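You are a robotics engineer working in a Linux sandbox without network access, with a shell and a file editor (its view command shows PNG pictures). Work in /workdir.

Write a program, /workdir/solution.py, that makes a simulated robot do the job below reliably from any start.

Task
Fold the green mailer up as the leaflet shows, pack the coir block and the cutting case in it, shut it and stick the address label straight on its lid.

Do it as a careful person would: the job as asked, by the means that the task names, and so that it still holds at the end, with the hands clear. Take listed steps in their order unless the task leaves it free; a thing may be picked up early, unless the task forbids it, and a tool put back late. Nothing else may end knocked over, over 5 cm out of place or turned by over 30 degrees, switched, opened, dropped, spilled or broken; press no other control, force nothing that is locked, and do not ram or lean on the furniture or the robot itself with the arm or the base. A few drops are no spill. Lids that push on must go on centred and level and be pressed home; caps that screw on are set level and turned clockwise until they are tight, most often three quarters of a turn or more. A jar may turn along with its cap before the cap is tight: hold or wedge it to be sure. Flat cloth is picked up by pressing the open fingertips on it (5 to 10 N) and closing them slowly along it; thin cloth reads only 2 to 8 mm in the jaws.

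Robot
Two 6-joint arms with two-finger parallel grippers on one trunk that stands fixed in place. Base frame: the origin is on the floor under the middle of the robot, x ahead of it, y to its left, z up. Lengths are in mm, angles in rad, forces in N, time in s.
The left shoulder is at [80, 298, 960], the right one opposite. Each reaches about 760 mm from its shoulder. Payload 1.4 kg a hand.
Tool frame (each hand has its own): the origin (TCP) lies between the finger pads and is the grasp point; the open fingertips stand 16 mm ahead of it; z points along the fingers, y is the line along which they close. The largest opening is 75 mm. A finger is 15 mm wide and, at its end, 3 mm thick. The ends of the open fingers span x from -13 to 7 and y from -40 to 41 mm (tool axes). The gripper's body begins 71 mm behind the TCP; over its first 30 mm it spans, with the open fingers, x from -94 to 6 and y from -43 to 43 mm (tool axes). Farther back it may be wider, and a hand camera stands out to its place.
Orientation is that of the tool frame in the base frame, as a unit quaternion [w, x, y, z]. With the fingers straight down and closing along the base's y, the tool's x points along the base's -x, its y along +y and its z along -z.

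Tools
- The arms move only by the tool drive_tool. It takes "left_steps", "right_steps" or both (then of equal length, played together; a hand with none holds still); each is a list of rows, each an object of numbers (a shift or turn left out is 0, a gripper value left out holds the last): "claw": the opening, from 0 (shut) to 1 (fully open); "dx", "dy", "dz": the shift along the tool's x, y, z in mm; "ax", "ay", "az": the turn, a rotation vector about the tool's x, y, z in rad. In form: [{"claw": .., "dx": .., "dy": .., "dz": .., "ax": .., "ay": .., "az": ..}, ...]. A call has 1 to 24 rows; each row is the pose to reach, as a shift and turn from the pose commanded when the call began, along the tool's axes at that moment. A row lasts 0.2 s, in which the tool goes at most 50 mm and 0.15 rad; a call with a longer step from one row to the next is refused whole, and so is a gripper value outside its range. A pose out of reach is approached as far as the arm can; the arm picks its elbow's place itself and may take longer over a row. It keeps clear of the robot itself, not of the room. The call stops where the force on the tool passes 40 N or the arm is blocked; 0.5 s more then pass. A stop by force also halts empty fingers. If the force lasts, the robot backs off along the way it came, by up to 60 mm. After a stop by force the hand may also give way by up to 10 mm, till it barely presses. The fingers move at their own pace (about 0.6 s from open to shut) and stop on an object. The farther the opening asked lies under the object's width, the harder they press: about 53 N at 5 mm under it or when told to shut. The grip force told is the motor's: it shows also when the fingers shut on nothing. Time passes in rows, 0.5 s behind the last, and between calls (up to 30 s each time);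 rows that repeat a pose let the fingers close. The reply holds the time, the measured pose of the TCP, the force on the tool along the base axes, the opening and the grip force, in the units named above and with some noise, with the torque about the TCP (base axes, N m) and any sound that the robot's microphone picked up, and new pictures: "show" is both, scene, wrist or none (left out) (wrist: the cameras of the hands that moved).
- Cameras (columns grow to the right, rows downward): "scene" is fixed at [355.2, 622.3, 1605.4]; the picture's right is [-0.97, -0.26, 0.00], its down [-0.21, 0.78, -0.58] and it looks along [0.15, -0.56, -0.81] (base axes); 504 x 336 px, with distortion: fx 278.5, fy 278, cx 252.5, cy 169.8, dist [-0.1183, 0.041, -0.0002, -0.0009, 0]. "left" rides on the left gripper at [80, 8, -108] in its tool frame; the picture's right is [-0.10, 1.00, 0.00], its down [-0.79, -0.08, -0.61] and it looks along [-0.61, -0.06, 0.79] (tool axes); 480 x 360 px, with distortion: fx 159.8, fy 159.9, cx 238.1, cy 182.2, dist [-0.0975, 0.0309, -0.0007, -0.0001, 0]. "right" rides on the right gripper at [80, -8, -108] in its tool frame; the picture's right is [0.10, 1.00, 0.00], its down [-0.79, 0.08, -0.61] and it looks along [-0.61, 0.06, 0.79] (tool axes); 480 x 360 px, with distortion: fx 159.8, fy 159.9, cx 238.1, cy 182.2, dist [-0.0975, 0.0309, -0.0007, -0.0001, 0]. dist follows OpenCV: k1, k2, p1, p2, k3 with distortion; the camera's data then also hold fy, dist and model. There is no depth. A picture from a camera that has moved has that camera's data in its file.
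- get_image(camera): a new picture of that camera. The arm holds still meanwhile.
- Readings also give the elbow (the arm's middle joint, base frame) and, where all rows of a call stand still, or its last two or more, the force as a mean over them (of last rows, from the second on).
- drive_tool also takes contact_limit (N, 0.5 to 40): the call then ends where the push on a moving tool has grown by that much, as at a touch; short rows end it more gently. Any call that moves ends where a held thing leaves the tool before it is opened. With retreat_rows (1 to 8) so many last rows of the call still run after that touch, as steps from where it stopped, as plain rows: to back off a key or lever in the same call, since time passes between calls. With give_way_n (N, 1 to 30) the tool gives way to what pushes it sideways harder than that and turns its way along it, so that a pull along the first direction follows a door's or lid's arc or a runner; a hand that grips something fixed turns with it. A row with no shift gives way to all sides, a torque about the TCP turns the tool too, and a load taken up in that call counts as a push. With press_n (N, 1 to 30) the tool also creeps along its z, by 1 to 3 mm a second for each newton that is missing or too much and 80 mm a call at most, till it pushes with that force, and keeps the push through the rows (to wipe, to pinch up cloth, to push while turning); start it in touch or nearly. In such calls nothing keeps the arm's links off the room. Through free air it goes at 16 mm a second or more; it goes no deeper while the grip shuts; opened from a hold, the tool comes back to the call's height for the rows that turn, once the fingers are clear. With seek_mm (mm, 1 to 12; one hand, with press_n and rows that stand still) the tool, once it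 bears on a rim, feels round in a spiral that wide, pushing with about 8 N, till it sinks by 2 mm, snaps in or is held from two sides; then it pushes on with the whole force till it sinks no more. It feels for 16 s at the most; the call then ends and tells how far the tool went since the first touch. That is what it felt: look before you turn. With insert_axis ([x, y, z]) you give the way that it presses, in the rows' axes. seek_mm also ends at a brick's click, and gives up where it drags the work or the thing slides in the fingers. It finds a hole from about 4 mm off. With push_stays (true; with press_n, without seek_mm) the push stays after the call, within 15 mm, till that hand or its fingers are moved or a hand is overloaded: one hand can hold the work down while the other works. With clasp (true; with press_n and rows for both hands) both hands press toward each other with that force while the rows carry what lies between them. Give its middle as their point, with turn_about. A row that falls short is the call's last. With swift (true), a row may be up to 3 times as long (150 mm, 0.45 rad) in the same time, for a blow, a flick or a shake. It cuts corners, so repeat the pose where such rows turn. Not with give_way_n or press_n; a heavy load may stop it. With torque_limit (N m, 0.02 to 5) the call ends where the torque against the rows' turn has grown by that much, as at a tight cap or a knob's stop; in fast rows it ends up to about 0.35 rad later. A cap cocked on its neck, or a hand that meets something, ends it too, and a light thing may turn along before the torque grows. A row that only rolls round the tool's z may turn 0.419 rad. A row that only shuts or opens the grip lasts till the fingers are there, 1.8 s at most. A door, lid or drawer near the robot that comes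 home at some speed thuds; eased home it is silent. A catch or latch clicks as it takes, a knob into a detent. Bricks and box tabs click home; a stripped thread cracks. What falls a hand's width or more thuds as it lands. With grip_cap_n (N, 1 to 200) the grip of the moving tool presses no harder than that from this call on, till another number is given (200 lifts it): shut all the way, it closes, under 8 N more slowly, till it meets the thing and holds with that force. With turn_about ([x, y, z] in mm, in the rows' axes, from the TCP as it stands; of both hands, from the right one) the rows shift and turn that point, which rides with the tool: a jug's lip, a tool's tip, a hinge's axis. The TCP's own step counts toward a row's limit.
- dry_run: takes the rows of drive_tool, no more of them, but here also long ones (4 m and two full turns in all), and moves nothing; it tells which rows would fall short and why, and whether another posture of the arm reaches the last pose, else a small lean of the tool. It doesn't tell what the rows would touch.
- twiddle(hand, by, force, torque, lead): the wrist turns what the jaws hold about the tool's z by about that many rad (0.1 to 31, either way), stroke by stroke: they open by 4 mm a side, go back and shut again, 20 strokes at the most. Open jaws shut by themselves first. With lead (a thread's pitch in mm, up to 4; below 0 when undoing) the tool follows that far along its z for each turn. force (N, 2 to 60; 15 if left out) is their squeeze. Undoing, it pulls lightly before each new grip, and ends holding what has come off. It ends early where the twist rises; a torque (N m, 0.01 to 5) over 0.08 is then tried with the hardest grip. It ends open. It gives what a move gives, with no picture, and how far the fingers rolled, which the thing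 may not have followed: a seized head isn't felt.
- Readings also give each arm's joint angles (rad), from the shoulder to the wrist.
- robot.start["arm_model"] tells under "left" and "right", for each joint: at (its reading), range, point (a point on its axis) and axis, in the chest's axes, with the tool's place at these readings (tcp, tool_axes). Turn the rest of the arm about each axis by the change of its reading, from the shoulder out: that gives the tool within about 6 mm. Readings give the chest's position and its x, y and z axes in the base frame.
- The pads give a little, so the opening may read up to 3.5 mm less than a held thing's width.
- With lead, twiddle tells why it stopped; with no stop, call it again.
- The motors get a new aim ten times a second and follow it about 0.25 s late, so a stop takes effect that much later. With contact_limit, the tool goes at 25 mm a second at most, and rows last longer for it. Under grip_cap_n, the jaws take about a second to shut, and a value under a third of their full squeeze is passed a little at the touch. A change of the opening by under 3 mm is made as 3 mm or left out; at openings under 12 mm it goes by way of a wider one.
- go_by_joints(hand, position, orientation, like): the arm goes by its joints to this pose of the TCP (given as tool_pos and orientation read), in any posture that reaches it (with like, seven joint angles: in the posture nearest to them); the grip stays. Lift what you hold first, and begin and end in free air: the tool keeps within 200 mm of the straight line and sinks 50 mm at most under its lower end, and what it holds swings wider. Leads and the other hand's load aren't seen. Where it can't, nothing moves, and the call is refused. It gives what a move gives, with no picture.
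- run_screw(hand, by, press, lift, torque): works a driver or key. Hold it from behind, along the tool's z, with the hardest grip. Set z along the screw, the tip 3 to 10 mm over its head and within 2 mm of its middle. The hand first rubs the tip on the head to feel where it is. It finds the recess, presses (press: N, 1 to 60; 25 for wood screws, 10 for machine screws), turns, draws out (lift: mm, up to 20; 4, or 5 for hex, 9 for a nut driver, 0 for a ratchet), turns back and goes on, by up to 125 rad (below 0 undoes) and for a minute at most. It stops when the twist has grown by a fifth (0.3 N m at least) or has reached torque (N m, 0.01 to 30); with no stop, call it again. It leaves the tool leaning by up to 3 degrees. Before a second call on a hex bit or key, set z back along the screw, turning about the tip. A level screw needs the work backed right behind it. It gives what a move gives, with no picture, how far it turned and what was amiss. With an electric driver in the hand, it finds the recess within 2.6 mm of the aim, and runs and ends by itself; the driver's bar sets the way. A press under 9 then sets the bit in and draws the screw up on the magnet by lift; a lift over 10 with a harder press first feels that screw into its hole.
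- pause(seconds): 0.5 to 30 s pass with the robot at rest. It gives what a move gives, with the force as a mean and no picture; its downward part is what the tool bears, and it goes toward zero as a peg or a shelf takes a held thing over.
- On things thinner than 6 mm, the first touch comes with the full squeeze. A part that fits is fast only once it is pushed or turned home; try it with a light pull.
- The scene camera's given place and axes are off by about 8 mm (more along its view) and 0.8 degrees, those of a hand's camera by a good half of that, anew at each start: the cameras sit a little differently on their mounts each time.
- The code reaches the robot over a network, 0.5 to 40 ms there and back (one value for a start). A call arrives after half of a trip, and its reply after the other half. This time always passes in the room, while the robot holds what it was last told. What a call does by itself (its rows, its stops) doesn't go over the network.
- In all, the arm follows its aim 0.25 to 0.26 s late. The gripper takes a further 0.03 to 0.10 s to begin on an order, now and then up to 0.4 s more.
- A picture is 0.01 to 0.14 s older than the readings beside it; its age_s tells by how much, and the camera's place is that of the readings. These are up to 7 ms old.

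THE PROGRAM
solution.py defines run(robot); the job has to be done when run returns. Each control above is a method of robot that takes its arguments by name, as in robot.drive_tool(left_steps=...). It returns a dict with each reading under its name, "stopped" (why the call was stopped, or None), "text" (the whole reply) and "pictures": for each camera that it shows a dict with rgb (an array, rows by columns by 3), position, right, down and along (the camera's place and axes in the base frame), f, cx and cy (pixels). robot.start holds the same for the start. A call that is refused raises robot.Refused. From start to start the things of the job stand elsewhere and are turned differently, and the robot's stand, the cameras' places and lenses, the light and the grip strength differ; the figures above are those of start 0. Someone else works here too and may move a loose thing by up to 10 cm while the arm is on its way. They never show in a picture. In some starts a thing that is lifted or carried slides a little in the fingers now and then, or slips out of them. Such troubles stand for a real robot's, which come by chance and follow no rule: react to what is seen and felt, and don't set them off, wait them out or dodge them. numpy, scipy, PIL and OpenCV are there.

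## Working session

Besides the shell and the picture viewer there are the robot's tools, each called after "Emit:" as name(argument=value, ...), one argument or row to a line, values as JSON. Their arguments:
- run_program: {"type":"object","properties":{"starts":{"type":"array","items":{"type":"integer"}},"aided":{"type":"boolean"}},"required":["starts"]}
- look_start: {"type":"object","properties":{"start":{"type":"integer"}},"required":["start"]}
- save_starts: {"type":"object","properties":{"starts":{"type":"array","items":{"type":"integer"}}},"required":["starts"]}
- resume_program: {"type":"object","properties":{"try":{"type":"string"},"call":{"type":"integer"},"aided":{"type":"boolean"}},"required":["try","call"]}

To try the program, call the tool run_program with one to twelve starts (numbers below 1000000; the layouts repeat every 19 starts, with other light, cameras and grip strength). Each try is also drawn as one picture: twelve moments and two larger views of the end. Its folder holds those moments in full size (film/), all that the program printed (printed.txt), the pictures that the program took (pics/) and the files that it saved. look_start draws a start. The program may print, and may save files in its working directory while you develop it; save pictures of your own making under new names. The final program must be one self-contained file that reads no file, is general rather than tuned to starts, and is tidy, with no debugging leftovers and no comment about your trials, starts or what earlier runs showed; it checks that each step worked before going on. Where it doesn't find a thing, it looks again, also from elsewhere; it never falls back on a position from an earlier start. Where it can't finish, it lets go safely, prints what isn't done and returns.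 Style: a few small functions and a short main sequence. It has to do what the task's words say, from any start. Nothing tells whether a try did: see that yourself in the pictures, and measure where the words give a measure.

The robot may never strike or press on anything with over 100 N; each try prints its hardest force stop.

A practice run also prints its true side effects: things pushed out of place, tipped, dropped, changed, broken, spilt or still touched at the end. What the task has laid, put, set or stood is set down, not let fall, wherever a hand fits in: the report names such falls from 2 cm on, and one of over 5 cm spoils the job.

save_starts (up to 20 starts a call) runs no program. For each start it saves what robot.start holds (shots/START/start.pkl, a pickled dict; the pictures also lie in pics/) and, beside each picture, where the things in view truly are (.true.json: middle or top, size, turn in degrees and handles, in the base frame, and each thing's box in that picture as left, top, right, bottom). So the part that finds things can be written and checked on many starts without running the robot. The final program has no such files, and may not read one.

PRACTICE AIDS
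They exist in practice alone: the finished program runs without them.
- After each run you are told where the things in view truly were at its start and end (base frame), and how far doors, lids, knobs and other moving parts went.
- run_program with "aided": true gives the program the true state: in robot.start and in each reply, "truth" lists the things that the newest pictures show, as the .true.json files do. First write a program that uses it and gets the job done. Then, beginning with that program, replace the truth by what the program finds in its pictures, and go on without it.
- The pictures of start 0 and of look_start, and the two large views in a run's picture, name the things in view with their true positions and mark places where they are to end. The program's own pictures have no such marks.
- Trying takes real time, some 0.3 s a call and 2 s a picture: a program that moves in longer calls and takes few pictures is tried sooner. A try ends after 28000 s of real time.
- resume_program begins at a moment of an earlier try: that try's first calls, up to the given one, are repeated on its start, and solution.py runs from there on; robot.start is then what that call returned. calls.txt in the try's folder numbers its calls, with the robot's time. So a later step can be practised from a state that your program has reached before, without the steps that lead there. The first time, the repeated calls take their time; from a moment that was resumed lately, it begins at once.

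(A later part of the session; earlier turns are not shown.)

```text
truly, at the end (base frame, mm): green mailer inside top [482.0, -16.0, 738.0], turned -89.0 degrees; address label middle [480.0, -14.0, 795.0], turned -89.0 degrees; label feeder middle [585.0, -308.0, 772.0], turned -60.0 degrees; green mailer right wall top middle [479.0, -108.0, 796.0], turned to 86.7 degrees (shut 90.0, open 0.0); green mailer right outer wall middle [479.0, -112.0, 766.0], turned to 89.5 degrees (shut 90.0, open 0.0); green mailer right inner wall middle [479.0, -105.0, 767.0], turned to 92.6 degrees (shut 90.0, open 0.0); green mailer right lid wing middle [480.0, -99.0, 772.0], turned to 93.4 degrees (shut 90.0, open 0.0); green mailer left wall top middle [476.0, 77.0, 796.0], turned to 89.2 degrees (shut 90.0, open 0.0); green mailer left front ear middle [447.0, 76.0, 765.0], turned to 89.4 degrees (shut 90.0, open 0.0); green mailer left outer wall middle [476.0, 80.0, 766.0], turned to 89.5 degrees (shut 90.0, open 0.0); green mailer left inner wall middle [477.0, 73.0, 767.0], turned to 90.1 degrees (shut 90.0, open 0.0); green mailer left lid wing middle [478.0, 64.0, 772.0], turned to 103.3 degrees (shut 90.0, open 0.0)
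truly, parts that move: green mailer right inner wall turns from 90 (shut) to 0 (open) degrees: -0 at the start, -0 to 112.2 on the way, 92.6 at the end; green mailer right wall top turns from 90 (shut) to 0 (open) degrees: -0 at the start, -0 to 98.9 on the way, 86.7 at the end; green mailer left front ear turns from 90 (shut) to 0 (open) degrees: -0 at the start, -29 to 155.8 on the way, 89.4 at the end; green mailer right outer wall turns from 90 (shut) to 0 (open) degrees: -0 at the start, -0.3 to 90.4 on the way, 89.5 at the end; green mailer right front ear turns from 90 (shut) to 0 (open) degrees: -0 at the start, -29 to 152.4 on the way, 89.4 at the end; green mailer front wall turns from 90 (shut) to 0 (open) degrees: 0 at the start, 0 to 149 on the way, 89.3 at the end; green mailer right back ear turns from 90 (shut) to 0 (open) degrees: 0 at the start, -1.2 to 157.3 on the way, 89.8 at the end; green mailer left outer wall turns from 90 (shut) to 0 (open) degrees: -0 at the start, -5.3 to 90.4 on the way, 89.5 at the end

start 17: the program ran to its end; ended at 720 s after 341 calls; force stops 0; side effects: none; picture: runs/091_start17/film.png
truly, at the start (base frame, mm): green mailer middle [429.0, -65.0, 736.0], turned -75.0 degrees; coir block middle [443.0, 331.0, 743.0], turned 31.0 degrees; green mailer inside top [433.0, -64.0, 738.0], turned -75.0 degrees; cutting case middle [530.0, 200.0, 743.0], turned -46.0 degrees; address label middle [409.0, -416.0, 810.0], turned -103.0 degrees; green mailer left inner wall middle [379.0, 119.0, 736.0], turned to -0.0 degrees (shut 90.0, open 0.0); green mailer left wall top middle [388.0, 88.0, 736.0], turned to -0.0 degrees (shut 90.0, open 0.0); green mailer left front ear middle [322.0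, 25.0, 736.0], turned to -0.0 degrees (shut 90.0, open 0.0); green mailer left outer wall middle [396.0, 56.0, 736.0], turned to -0.0 degrees (shut 90.0, open 0.0); green mailer left back ear middle [476.0, 67.0, 736.0], turned to 0.0 degrees (shut 90.0, open 0.0); label feeder middle [456.0, -427.0, 772.0], turned -103.0 degrees; green mailer front wall middle [351.0, -86.0, 736.0], turned to 0.0 degrees (shut 90.0, open 0.0); green mailer left lid wing middle [556.0, 79.0, 736.0], turned to 0.0 degrees (shut 90.0, open 0.0); green mailer back wall middle [507.0, -44.0, 736.0], turned to -0.0 degrees (shut 90.0, open 0.0); green mailer lid middle [584.0, -23.0, 736.0], turned to -0.0 degrees (shut 90.0, open 0.0); green mailer right front ear middle [382.0, -197.0, 736.0], turned to -0.0 degrees (shut 90.0, open 0.0)
truly, at the end (base frame, mm): green mailer middle [427.0, 170.0, 736.0], turned 165.0 degrees; coir block middle [471.0, 509.0, 743.0], turned 90.0 degrees; green mailer inside top [426.0, 166.0, 738.0], turned 165.0 degrees; address label middle [409.0, -416.0, 810.0], turned -103.0 degrees; label feeder middle [456.0, -427.0, 772.0], turned -103.0 degrees; green mailer right wall top middle [337.0, 194.0, 795.0], turned to 92.6 degrees (shut 90.0, open 0.0); green mailer right lid wing middle [310.0, 145.0, 846.0], turned to 1.2 degrees (shut 90.0, open 0.0); green mailer right outer wall middle [334.0, 195.0, 766.0], turned to 89.5 degrees (shut 90.0, open 0.0); green mailer front wall middle [440.0, 220.0, 766.0], turned to 89.4 degrees (shut 90.0, open 0.0); green mailer tuck flap middle [411.0, 111.0, 921.0], turned to -1.3 degrees (shut 90.0, open 0.0); green mailer lid middle [412.0, 117.0, 845.0], turned to -3.1 degrees (shut 90.0, open 0.0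); green mailer back wall middle [413.0, 120.0, 766.0], turned to 89.4 degrees (shut 90.0, open 0.0); green mailer left wall top middle [516.0, 145.0, 796.0], turned to 85.6 degrees (shut 90.0, open 0.0); green mailer left inner wall middle [512.0, 146.0, 767.0], turned to 93.7 degrees (shut 90.0, open 0.0); green mailer left outer wall middle [519.0, 145.0, 766.0], turned to 89.5 degrees (shut 90.0, open 0.0); green mailer left lid wing middle [514.0, 89.0, 846.0], turned to 1.2 degrees (shut 90.0, open 0.0)
truly, parts that move: green mailer left inner wall turns from 90 (shut) to 0 (open) degrees: -0 at the start, -3.6 to 111 on the way, 93.7 at the end; green mailer left wall top turns from 90 (shut) to 0 (open) degrees: -0 at the start, -4.9 to 99.4 on the way, 85.6 at the end; green mailer left front ear turns from 90 (shut) to 0 (open) degrees: -0 at the start, -29.2 to 155.3 on the way, 89.4 at the end; green mailer left outer wall turns from 90 (shut) to 0 (open) degrees: -0 at the start, -5.8 to 90.4 on the way, 89.5 at the end; green mailer left back ear turns from 90 (shut) to 0 (open) degrees: 0 at the start, -6.4 to 155.9 on the way, 89.4 at the end; green mailer front wall turns from 90 (shut) to 0 (open) degrees: 0 at the start, 0 to 149 on the way, 89.4 at the end; green mailer left lid wing turns from 90 (shut) to 0 (open) degrees: 0 at the start, -0.1 to 1.3 on the way, 1.2 at the end; green mailer back wall turns from 90 (shut) to 0 (open) degrees: -0 at the start, -0 to 138.9 on the way, 89.4 at the end
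pack_block: the coir block was not found
pack_block: the coir block was not found
pack_block: the coir block was not found
pack_block: the coir block was not found
pack_block: the coir block was not found
GAVE UP pack_block

start 18: the program ran to its end; ended at 823 s after 391 calls; force stops 0; side effects: none; picture: runs/091_start18/film.png
truly, at the start (base frame, mm): green mailer middle [359.0, 109.0, 736.0], turned -92.0 degrees; coir block middle [431.0, 440.0, 743.0], turned 115.0 degrees; green mailer inside top [363.0, 108.0, 738.0], turned -92.0 degrees; cutting case middle [594.0, 414.0, 743.0], turned -154.0 degrees; address label middle [438.0, -247.0, 810.0], turned -93.0 degrees; green mailer right front ear middle [276.0, -4.0, 736.0], turned to -0.0 degrees (shut 90.0, open 0.0); green mailer right wall top middle [354.0, -50.0, 736.0], turned to -0.0 degrees (shut 90.0, open 0.0); green mailer right outer wall middle [355.0, -17.0, 736.0], turned to -0.0 degrees (shut 90.0, open 0.0); green mailer right inner wall middle [353.0, -82.0, 736.0], turned to -0.0 degrees (shut 90.0, open 0.0); green mailer front wall middle [278.0, 111.0, 736.0], turned to -0.0 degrees (shut 90.0, open 0.0); green mailer right back ear middle [435.0, -9.0, 736.0], turned to 0.0 degrees (shut 90.0, open 0.0); green mailer left inner wall middle [364.0, 299.0, 736.0], turned to -0.0 degrees (shut 90.0, open 0.0); green mailer left wall top middle [363.0, 267.0, 736.0], turned to -0.0 degrees (shut 90.0, open 0.0); green mailer left outer wall middle [362.0, 234.0, 736.0], turned to -0.0 degrees (shut 90.0, open 0.0); green mailer left front ear middle [283.0, 226.0, 736.0], turned to -0.0 degrees (shut 90.0, open 0.0); green mailer back wall middle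 [440.0, 106.0, 736.0], turned to -0.0 degrees (shut 90.0, open 0.0)
truly, at the end (base frame, mm): green mailer inside top [473.0, -15.0, 738.0], turned -89.0 degrees; address label middle [470.0, -15.0, 795.0], turned -88.0 degrees; label feeder middle [486.0, -249.0, 772.0], turned -93.0 degrees; green mailer right wall top middle [471.0, -108.0, 796.0], turned to 89.1 degrees (shut 90.0, open 0.0); green mailer right front ear middle [441.0, -108.0, 765.0], turned to 89.4 degrees (shut 90.0, open 0.0); green mailer right outer wall middle [471.0, -111.0, 766.0], turned to 89.5 degrees (shut 90.0, open 0.0); green mailer right inner wall middle [471.0, -104.0, 767.0], turned to 90.2 degrees (shut 90.0, open 0.0); green mailer right lid wing middle [472.0, -99.0, 772.0], turned to 92.0 degrees (shut 90.0, open 0.0); green mailer left wall top middle [468.0, 77.0, 796.0], turned to 88.6 degrees (shut 90.0, open 0.0); green mailer left front ear middle [438.0, 77.0, 765.0], turned to 89.4 degrees (shut 90.0, open 0.0); green mailer left outer wall middle [468.0, 81.0, 766.0], turned to 89.5 degrees (shut 90.0, open 0.0); green mailer left inner wall middle [468.0, 74.0, 767.0], turned to 90.7 degrees (shut 90.0, open 0.0); green mailer front wall middle [417.0, -16.0, 766.0], turned to 89.3 degrees (shut 90.0, open 0.0); green mailer tuck flap middle [420.0, -16.0, 765.0], turned to 88.1 degrees (shut 90.0, open 0.0)
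truly, parts that move: green mailer right front ear turns from 90 (shut) to 0 (open) degrees: -0 at the start, -30.3 to 153 on the way, 89.4 at the end; green mailer right wall top turns from 90 (shut) to 0 (open) degrees: -0 at the start, -0 to 98.9 on the way, 89.1 at the end; green mailer right outer wall turns from 90 (shut) to 0 (open) degrees: -0 at the start, -0.3 to 90.4 on the way, 89.5 at the end; green mailer right inner wall turns from 90 (shut) to 0 (open) degrees: -0 at the start, -0 to 110.1 on the way, 90.2 at the end; green mailer front wall turns from 90 (shut) to 0 (open) degrees: -0 at the start, -0 to 149.3 on the way, 89.3 at the end; green mailer right back ear turns from 90 (shut) to 0 (open) degrees: 0 at the start, -1.3 to 161 on the way, 89.5 at the end; green mailer left inner wall turns from 90 (shut) to 0 (open) degrees: -0 at the start, -3.1 to 108.5 on the way, 90.7 at the end; green mailer left wall top turns from 90 (shut) to 0 (open) degrees: -0 at the start, -4.7 to 99.3 on the way, 88.6 at the end

start 1: the program ran to its end; ended at 999 s after 486 calls; force stops 1, the hardest at 40 N; side effects: none; picture: runs/091_start1/film.png
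truly, at the start (base frame, mm): green mailer middle [459.0, 185.0, 736.0], turned -107.0 degrees; coir block middle [328.0, 377.0, 743.0], turned 101.0 degrees; green mailer inside top [463.0, 184.0, 738.0], turned -107.0 degrees; cutting case middle [597.0, 492.0, 743.0], turned -92.0 degrees; address label middle [519.0, -181.0, 810.0], turned -115.0 degrees; green mailer right front ear middle [350.0, 98.0, 736.0], turned to -0.0 degrees (shut 90.0, open 0.0); green mailer right inner wall middle [404.0, 3.0, 736.0], turned to -0.0 degrees (shut 90.0, open 0.0); green mailer right wall top middle [413.0, 33.0, 736.0], turned to -0.0 degrees (shut 90.0, open 0.0); green mailer right outer wall middle [423.0, 65.0, 736.0], turned to -0.0 degrees (shut 90.0, open 0.0); green mailer front wall middle [382.0, 208.0, 736.0], turned to 0.0 degrees (shut 90.0, open 0.0); green mailer left front ear middle [417.0, 318.0, 736.0], turned to -0.0 degrees (shut 90.0, open 0.0); green mailer right back ear middle [502.0, 52.0, 736.0], turned to 0.0 degrees (shut 90.0, open 0.0); green mailer left outer wall middle [496.0, 305.0, 736.0], turned to -0.0 degrees (shut 90.0, open 0.0); green mailer left wall top middle [505.0, 336.0, 736.0], turned to -0.0 degrees (shut 90.0, open 0.0); green mailer left inner wall middle [515.0, 367.0, 736.0], turned to -0.0 degrees (shut 90.0, open 0.0); green mailer back wall middle [537.0, 161.0, 736.0], turned to -0.0 degrees (shut 90.0, open 0.0)
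truly, at the end (base frame, mm): green mailer middle [475.0, 0.0, 736.0], turned -75.0 degrees; cutting case middle [458.0, 4.0, 763.0], turned 96.0 degrees; address label middle [519.0, -181.0, 810.0], turned -115.0 degrees; label feeder middle [562.0, -201.0, 772.0], turned -115.0 degrees; green mailer left lid wing middle [465.0, 79.0, 830.0], turned to 103.5 degrees (shut 90.0, open 0.0); green mailer left wall top middle [452.0, 89.0, 796.0], turned to 90.1 degrees (shut 90.0, open 0.0); green mailer left outer wall middle [451.0, 93.0, 766.0], turned to 89.5 degrees (shut 90.0, open 0.0); green mailer right lid wing middle [506.0, -78.0, 830.0], turned to 92.8 degrees (shut 90.0, open 0.0); green mailer left inner wall middle [453.0, 86.0, 767.0], turned to 89.2 degrees (shut 90.0, open 0.0); green mailer right wall top middle [499.0, -90.0, 796.0], turned to 84.5 degrees (shut 90.0, open 0.0); green mailer right outer wall middle [500.0, -93.0, 766.0], turned to 89.5 degrees (shut 90.0, open 0.0); green mailer tuck flap middle [457.0, -5.0, 877.0], turned to 77.9 degrees (shut 90.0, open 0.0)
truly, parts that move: green mailer right front ear turns from 90 (shut) to 0 (open) degrees: -0 at the start, -32.4 to 153 on the way, 89.4 at the end; green mailer right inner wall turns from 90 (shut) to 0 (open) degrees: -0 at the start, -0 to 110.7 on the way, 94.7 at the end; green mailer right wall top turns from 90 (shut) to 0 (open) degrees: -0 at the start, -0.1 to 98.9 on the way, 84.5 at the end; green mailer right outer wall turns from 90 (shut) to 0 (open) degrees: -0 at the start, -0 to 90.4 on the way, 89.5 at the end; green mailer front wall turns from 90 (shut) to 0 (open) degrees: 0 at the start, 0 to 149.7 on the way, 89.2 at the end; green mailer left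 front ear turns from 90 (shut) to 0 (open) degrees: -0 at the start, -32.4 to 153.8 on the way, 89.4 at the end; green mailer right back ear turns from 90 (shut) to 0 (open) degrees: 0 at the start, -1.2 to 158.9 on the way, 89.4 at the end; green mailer left outer wall turns from 90 (shut) to 0 (open) degrees: -0 at the start, -5.3 to 90.4 on the way, 89.5 at the end
clear_table: the left arm cannot reach [496. 503. 756.]
shut_lid: the lid did not stay shut
shut_lid: the lid is not in the left hand
shut_lid: the lid is not in the left hand
shut_lid: the lid is not in the left hand
shut_lid: stopped in row 3 (right hand): the arm was blocked; the commanded pose is now the measured one
GAVE UP shut_lid
```

```bash
cd /workdir && ls && wc -l src/*.py
```

```text
__pycache__
b
box.py
build
devlib.py
dry.py
ed.py
fold.py
kin2.py
lib.py
ll
log.txt
mot2.py
old
opt.py
pics
runs
sheet.py
shots
sim.py
simhooks.py
solution.py
src
start0
steps.py
tmp
vis.py
  123 src/1_geometry.py
  168 src/2_arms.py
  308 src/3_vision.py
  237 src/4_rig.py
   74 src/5_calibrate.py
  117 src/6_things.py
  233 src/7_walls.py
  231 src/8_sides.py
  218 src/8p_lid.py
  154 src/8q_label.py
   73 src/9_main.py
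 1936 total
```

```bash
cd /workdir && cat src/1_*.py src/2_*.py
```

```text
"""Fold the mailer, pack the coir block and the cutting case, shut the lid and stick the label on.

Lengths are in mm, forces in N and angles in degrees; only joint angles are in rad.
The mailer's frame has u towards the lid, v to the left and z up from the table.
"""
from contextlib import suppress
from dataclasses import dataclass, replace
from functools import partial
from itertools import product

import cv2
import numpy as np
from numpy.linalg import norm
from scipy.optimize import least_squares
from scipy.spatial import cKDTree
from scipy.spatial.transform import Rotation

X, Y, Z = np.eye(3)
NIL = np.zeros(3)
TABLE = 735.0


class Trouble(Exception):
    """A step did not go as it should."""


# ---------------------------------------------------------------- geometry

def vec(*values):
    return np.array(values, float)


def unit(v):
    return v / norm(v, axis=-1, keepdims=True)


def sin(angle):
    return np.sin(np.radians(angle))


def cos(angle):
    return np.cos(np.radians(angle))


def wrap(angle, period=360):
    return (angle + period / 2) % period - period / 2


def bearing(v):
    return np.degrees(np.arctan2(v[1], v[0]))


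def turn(axis, angle=1):
    return Rotation.from_rotvec(np.asarray(axis, float) * angle, degrees=True).as_matrix()


def turn_of(R):
    return Rotation.from_matrix(R).as_rotvec(degrees=True)


def tool(along, x_hint):
    """The hand's axes with the fingers pointing along a direction."""
    z = unit(along)
    y = unit(np.cross(z, x_hint))
    return np.stack([np.cross(y, z), y, z], -1)


def aim(lean_u=0, lean_v=0, roll=0):
    """Fingers down, the hand leaning towards u and v; at roll 0 its camera is on the -u side."""
    return turn(vec(-lean_v, lean_u, 0)) @ turn(Z, roll) @ np.diag([-1.0, 1, -1])


@dataclass
class Pose:
    p: np.ndarray
    R: np.ndarray

    def __call__(self, points):
        return self.p + np.asarray(points, float) @ self.R.T

    def __matmul__(self, other):
        return Pose(self(other.p), self.R @ other.R)

    @property
    def inverse(self):
        return Pose(-self.p @ self.R, self.R.T)

    @property
    def yaw(self):
        return bearing(self.R[:, 0])


def flat(x, y, yaw=0, z=0):
    """A level pose at a height above the table."""
    return Pose(vec(x, y, TABLE + z), turn(Z, yaw))


def levelled(pose, z=0):
    return flat(*pose.p[:2], pose.yaw, z)


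def part_way(start, goal, share):
    return Pose(start.p + (goal.p - start.p) * share, turn(Z, wrap(goal.yaw - start.yaw) * share) @ start.R)


@dataclass
class Way:
    """A waypoint of the fingertips. What is None stays as it is; push and twist fall to nil."""
    p: object = None
    R: object = None
    gap: object = None
    push: object = 0
    twist: object = 0


def behind(way, distance, **changes):
    """The waypoint drawn back along the fingers."""
    return replace(way, p=way.p - way.R[:, 2] * distance, push=0, **changes)


ROOM = flat(0, 0)


# ---------------------------------------------------------------- arms

LINKS = (264.0, 252.3, 74.0)
WRIST = vec(-44, 0, -182.6)                                  # from the fingertips, in the hand's axes
LOWEST = np.radians([-150, -88, 3, -74, -88, -118])
HIGHEST = np.radians([150, 118, 161, 102, 88, 118])
STIFFNESS = vec(80, 80, 80, 10, 10, 10) * 1000               # N mm / rad
FRICTION = vec(4.4, 13, 9, 8, 7.5, 7.5) / 1000               # rad by which a motor trails its command
PLAY = vec(2.7, 1, 0.5, 0.3, 1.2, 1.2) / 1000                # rad by which a joint trails its motor
HAND = np.array([(0, 1, -8, 9), (-12, 1, -30, 22), (-28, 1, -58, 38),          # x, side, z, radius
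                 (0, -1, -8, 9), (-12, -1, -30, 22), (-28, -1, -58, 38),
                 (-70, 0, -88, 50), (-25, 0, -88, 52), (-44, 0, -136, 34),
                 (25, 0, -136, 22), (83, 0, -132, 30)], float)
RADII = np.r_[HAND[:, 3], 44, 40, 50, 42, 42, 42]


def spin(axis, angle):
    R = np.zeros(np.shape(angle) + (3, 3))
    i, j = (axis + 1) % 3, (axis + 2) % 3
    R[..., axis, axis] = 1
    R[..., i, i] = R[..., j, j] = np.cos(angle)
    R[..., j, i] = np.sin(angle)
    R[..., i, j] = -np.sin(angle)
    return R


def shoulder(side):
    return vec(60, 300 * side, 960)


def forward(side, q):
    """Place and axes of the fingertips, and a point on and the direction of each joint's axis."""
    R = base = spin(2, q[..., 0])
    points = [shoulder(side) + 0 * R[..., 0], shoulder(side) + 20 * R[..., 0]]
    for k, length in enumerate(LINKS, 1):
        R = R @ spin(1, q[..., k])
        points.append(points[-1] + length * R[..., 2])
    hand = R @ spin(0, q[..., 4]) @ spin(2, q[..., 5])
    axes = [base[..., 2]] + [base[..., 1]] * 3 + [R[..., 0], hand[..., 2]]
    return points[-1] - hand @ WRIST, hand, np.stack(points + points[-1:], -2), np.stack(axes, -2)


def backward(side, p, R):
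    """Joint angles for a pose of the fingertips; beyond reach the elbow's angle is negative."""
    upper, fore, neck = LINKS
    wrist = p + R @ WRIST - shoulder(side)
    q0 = np.arctan2(wrist[..., 1], wrist[..., 0])
    R = spin(2, -q0) @ R
    pitch = np.arctan2(R[..., 0, 2], R[..., 2, 2]) % (2 * np.pi)
    q4 = -np.arcsin(R[..., 1, 2].clip(-1, 1))
    out = np.hypot(wrist[..., 0], wrist[..., 1]) - 20 - neck * np.sin(pitch)
    up = wrist[..., 2] - neck * np.cos(pitch)
    bend = (out ** 2 + up ** 2 - upper ** 2 - fore ** 2) / (2 * upper * fore)
    q2 = np.arccos(bend.clip(-1, 1)) - np.maximum(bend - 1, 0)
    q1 = np.arctan2(out, up) - np.arctan2(fore * np.sin(q2), upper + fore * np.cos(q2))
    R = spin(0, -q4) @ spin(1, -pitch) @ R
    return np.stack([q0, q1, q2, pitch - q1 - q2, q4, np.arctan2(R[..., 1, 0], R[..., 0, 0])], -1)


def slack(q):
    """Degrees left to the nearest end of a joint's range; those to a straight elbow count for less."""
    return np.degrees(np.minimum((q - LOWEST) * vec(1, 1, 0.33, 1, 1, 1), HIGHEST - q)).min(-1)


def trunk_room(side, q):
    """How far the arm is from the plate that carries the shoulders."""
    p, R, points, _ = forward(side, q)
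    parts = np.stack([p + R @ vec(84, 0, -132), p + R @ vec(-36, 0, -73), p + R @ vec(-20, 0, -20),
                      points[..., 4, :], points[..., 3, :]], -2)
    away = np.hypot((parts[..., 0] - 159).clip(0), (abs(parts[..., 2] - 824.5) - 23.5).clip(0))
    return (away - vec(24, 76, 52, 40, 55)).min(-1)


class Arm:
    """One arm: its calibration, what it was told last, and the mailer's pose as it sees it."""

    def __init__(self, name, start):
        self.name, self.side = name, 1 if name == 'left' else -1
        self.read(start)
        self.offset, self.shift = np.zeros(6), NIL
        self.mount = self.given_mount = self.pose(self.q).inverse @ camera_pose(start['pictures'][name])
        self.wanted = self.sent = self.q
        self.drift = self.trim = np.zeros(6)
        self.push = self.twist = self.lever = NIL
        self.gap, self.adrift, self.frame = 75.0, False, ROOM
        self.holds, self.grasped = None, 0                   # what it holds, and how thick that was

    def read(self, reply):
        R = Rotation.from_quat(np.roll(reply[self.name + '_orientation'], -1)).as_matrix()
        self.q = backward(self.side, reply[self.name + '_tool_pos'] + 16 * R[:, 2], R)
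        self.width = reply[self.name + '_width']

    def pose(self, q):
        p, R = forward(self.side, q + self.offset)[:2]
        return Pose(p + self.shift, R)

    @property
    def at(self):
        """The joint angles that the last reading stands for."""
        return self.q - PLAY * self.drift

    def joints(self, p, R):
        return backward(self.side, p - self.shift, R) - self.offset

    def reaches(self, q, margin=4):
        return (slack(q) > margin) & (trunk_room(self.side, q) > 4 * margin)

    def solve(self, p, R):
        """Joint angles for the fingertips' pose; at the end of a joint's range the hand tips a little instead."""
        q, error = self.joints(p, R), np.zeros(6)
        for _ in range(12 if slack(q) < 2 else 0):
            q = np.clip(q, LOWEST + 0.035, HIGHEST - 0.035)
            tip, axes_now, points, axes = forward(self.side, q + self.offset)
            error = np.r_[p - self.shift - tip, turn_of(R @ axes_now.T) * 0.2]
            slopes = np.c_[np.cross(axes, tip - points), np.degrees(axes) * 0.2].T
            slopes *= (q > LOWEST + 0.036) & (q < HIGHEST - 0.036)
            q = q + np.linalg.solve(slopes.T @ slopes + np.eye(6), slopes.T @ error)
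        if norm(error) > 3 or trunk_room(self.side, q) < 0:
            raise Trouble(f'the {self.name} arm cannot reach {p.round()}')
        return q

    def here(self, frame=None):
        """The pose that the fingertips are meant to have, as a waypoint."""
        pose = (frame or self.frame).inverse @ self.pose(self.wanted)
        return Way(pose.p, pose.R)

    def spheres(self, q, gap=None):
        """Centres of the spheres (RADII) that wrap hand and forearm."""
        p, R, points, axes = forward(self.side, q + self.offset)
        hand = HAND[:, :3] * vec(1, (self.gap if gap is None else gap) / 2, 1)
        wrist, neck, elbow = points[..., 4, :], points[..., 3, :], points[..., 2, :]
        arm = [wrist, wrist - 65 * axes[..., 4, :]] + [neck + (elbow - neck) * t for t in (0, .3, .6, .9)]
        return np.concatenate([p[..., None, :] + hand @ np.swapaxes(R, -1, -2), np.stack(arm, -2)], -2) + self.shift

    def command(self, q, push, twist, gap):
        """What to tell the soft joints so that they reach q against friction and press as asked."""
        self.drift = np.clip(self.drift + (q - self.wanted) / 0.002, -1, 1)
        self.wanted, self.push, self.twist, self.gap = q, push, twist, gap
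        p, R, points, axes = forward(self.side, q)
        torque = np.cross(axes, p + R @ self.lever - points) @ push + axes @ twist
        q = q + (FRICTION + PLAY) * self.drift + self.trim + torque / STIFFNESS
        return np.clip(q, LOWEST + .01, HIGHEST - .01), gap

    def tcp(self, q):
        p, R = forward(self.side, q)[:2]
        return Pose(p - 16 * R[:, 2], R)

    def steps(self, rows):
        origin, steps = self.tcp(self.sent).inverse, []
        for self.sent, gap in rows:
            step = origin @ self.tcp(self.sent)
            values = np.r_[step.p, np.radians(turn_of(step.R)), gap / 75].tolist()
            steps.append(dict(zip(('dx', 'dy', 'dz', 'ax', 'ay', 'az', 'claw'), values)))
        return steps


def subdivided(rows):
    """The arms' rows, split so that no step is longer than the robot takes."""
    fine = {arm: [] for arm in rows}
    for row in zip(*rows.values()):
        last = {arm: fine[arm][-1][0] if fine[arm] else arm.sent for arm in rows}
        moves = [arm.tcp(last[arm]).inverse @ arm.tcp(q) for arm, (q, _) in zip(rows, row)]
        parts = 1 + int(max(max(norm(move.p) / 46, norm(turn_of(move.R)) / 8) for move in moves))
        for arm, (q, gap) in zip(rows, row):
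            fine[arm] += [(between, gap) for between in np.linspace(last[arm], q, parts + 1)[1:]]
    return fine
```

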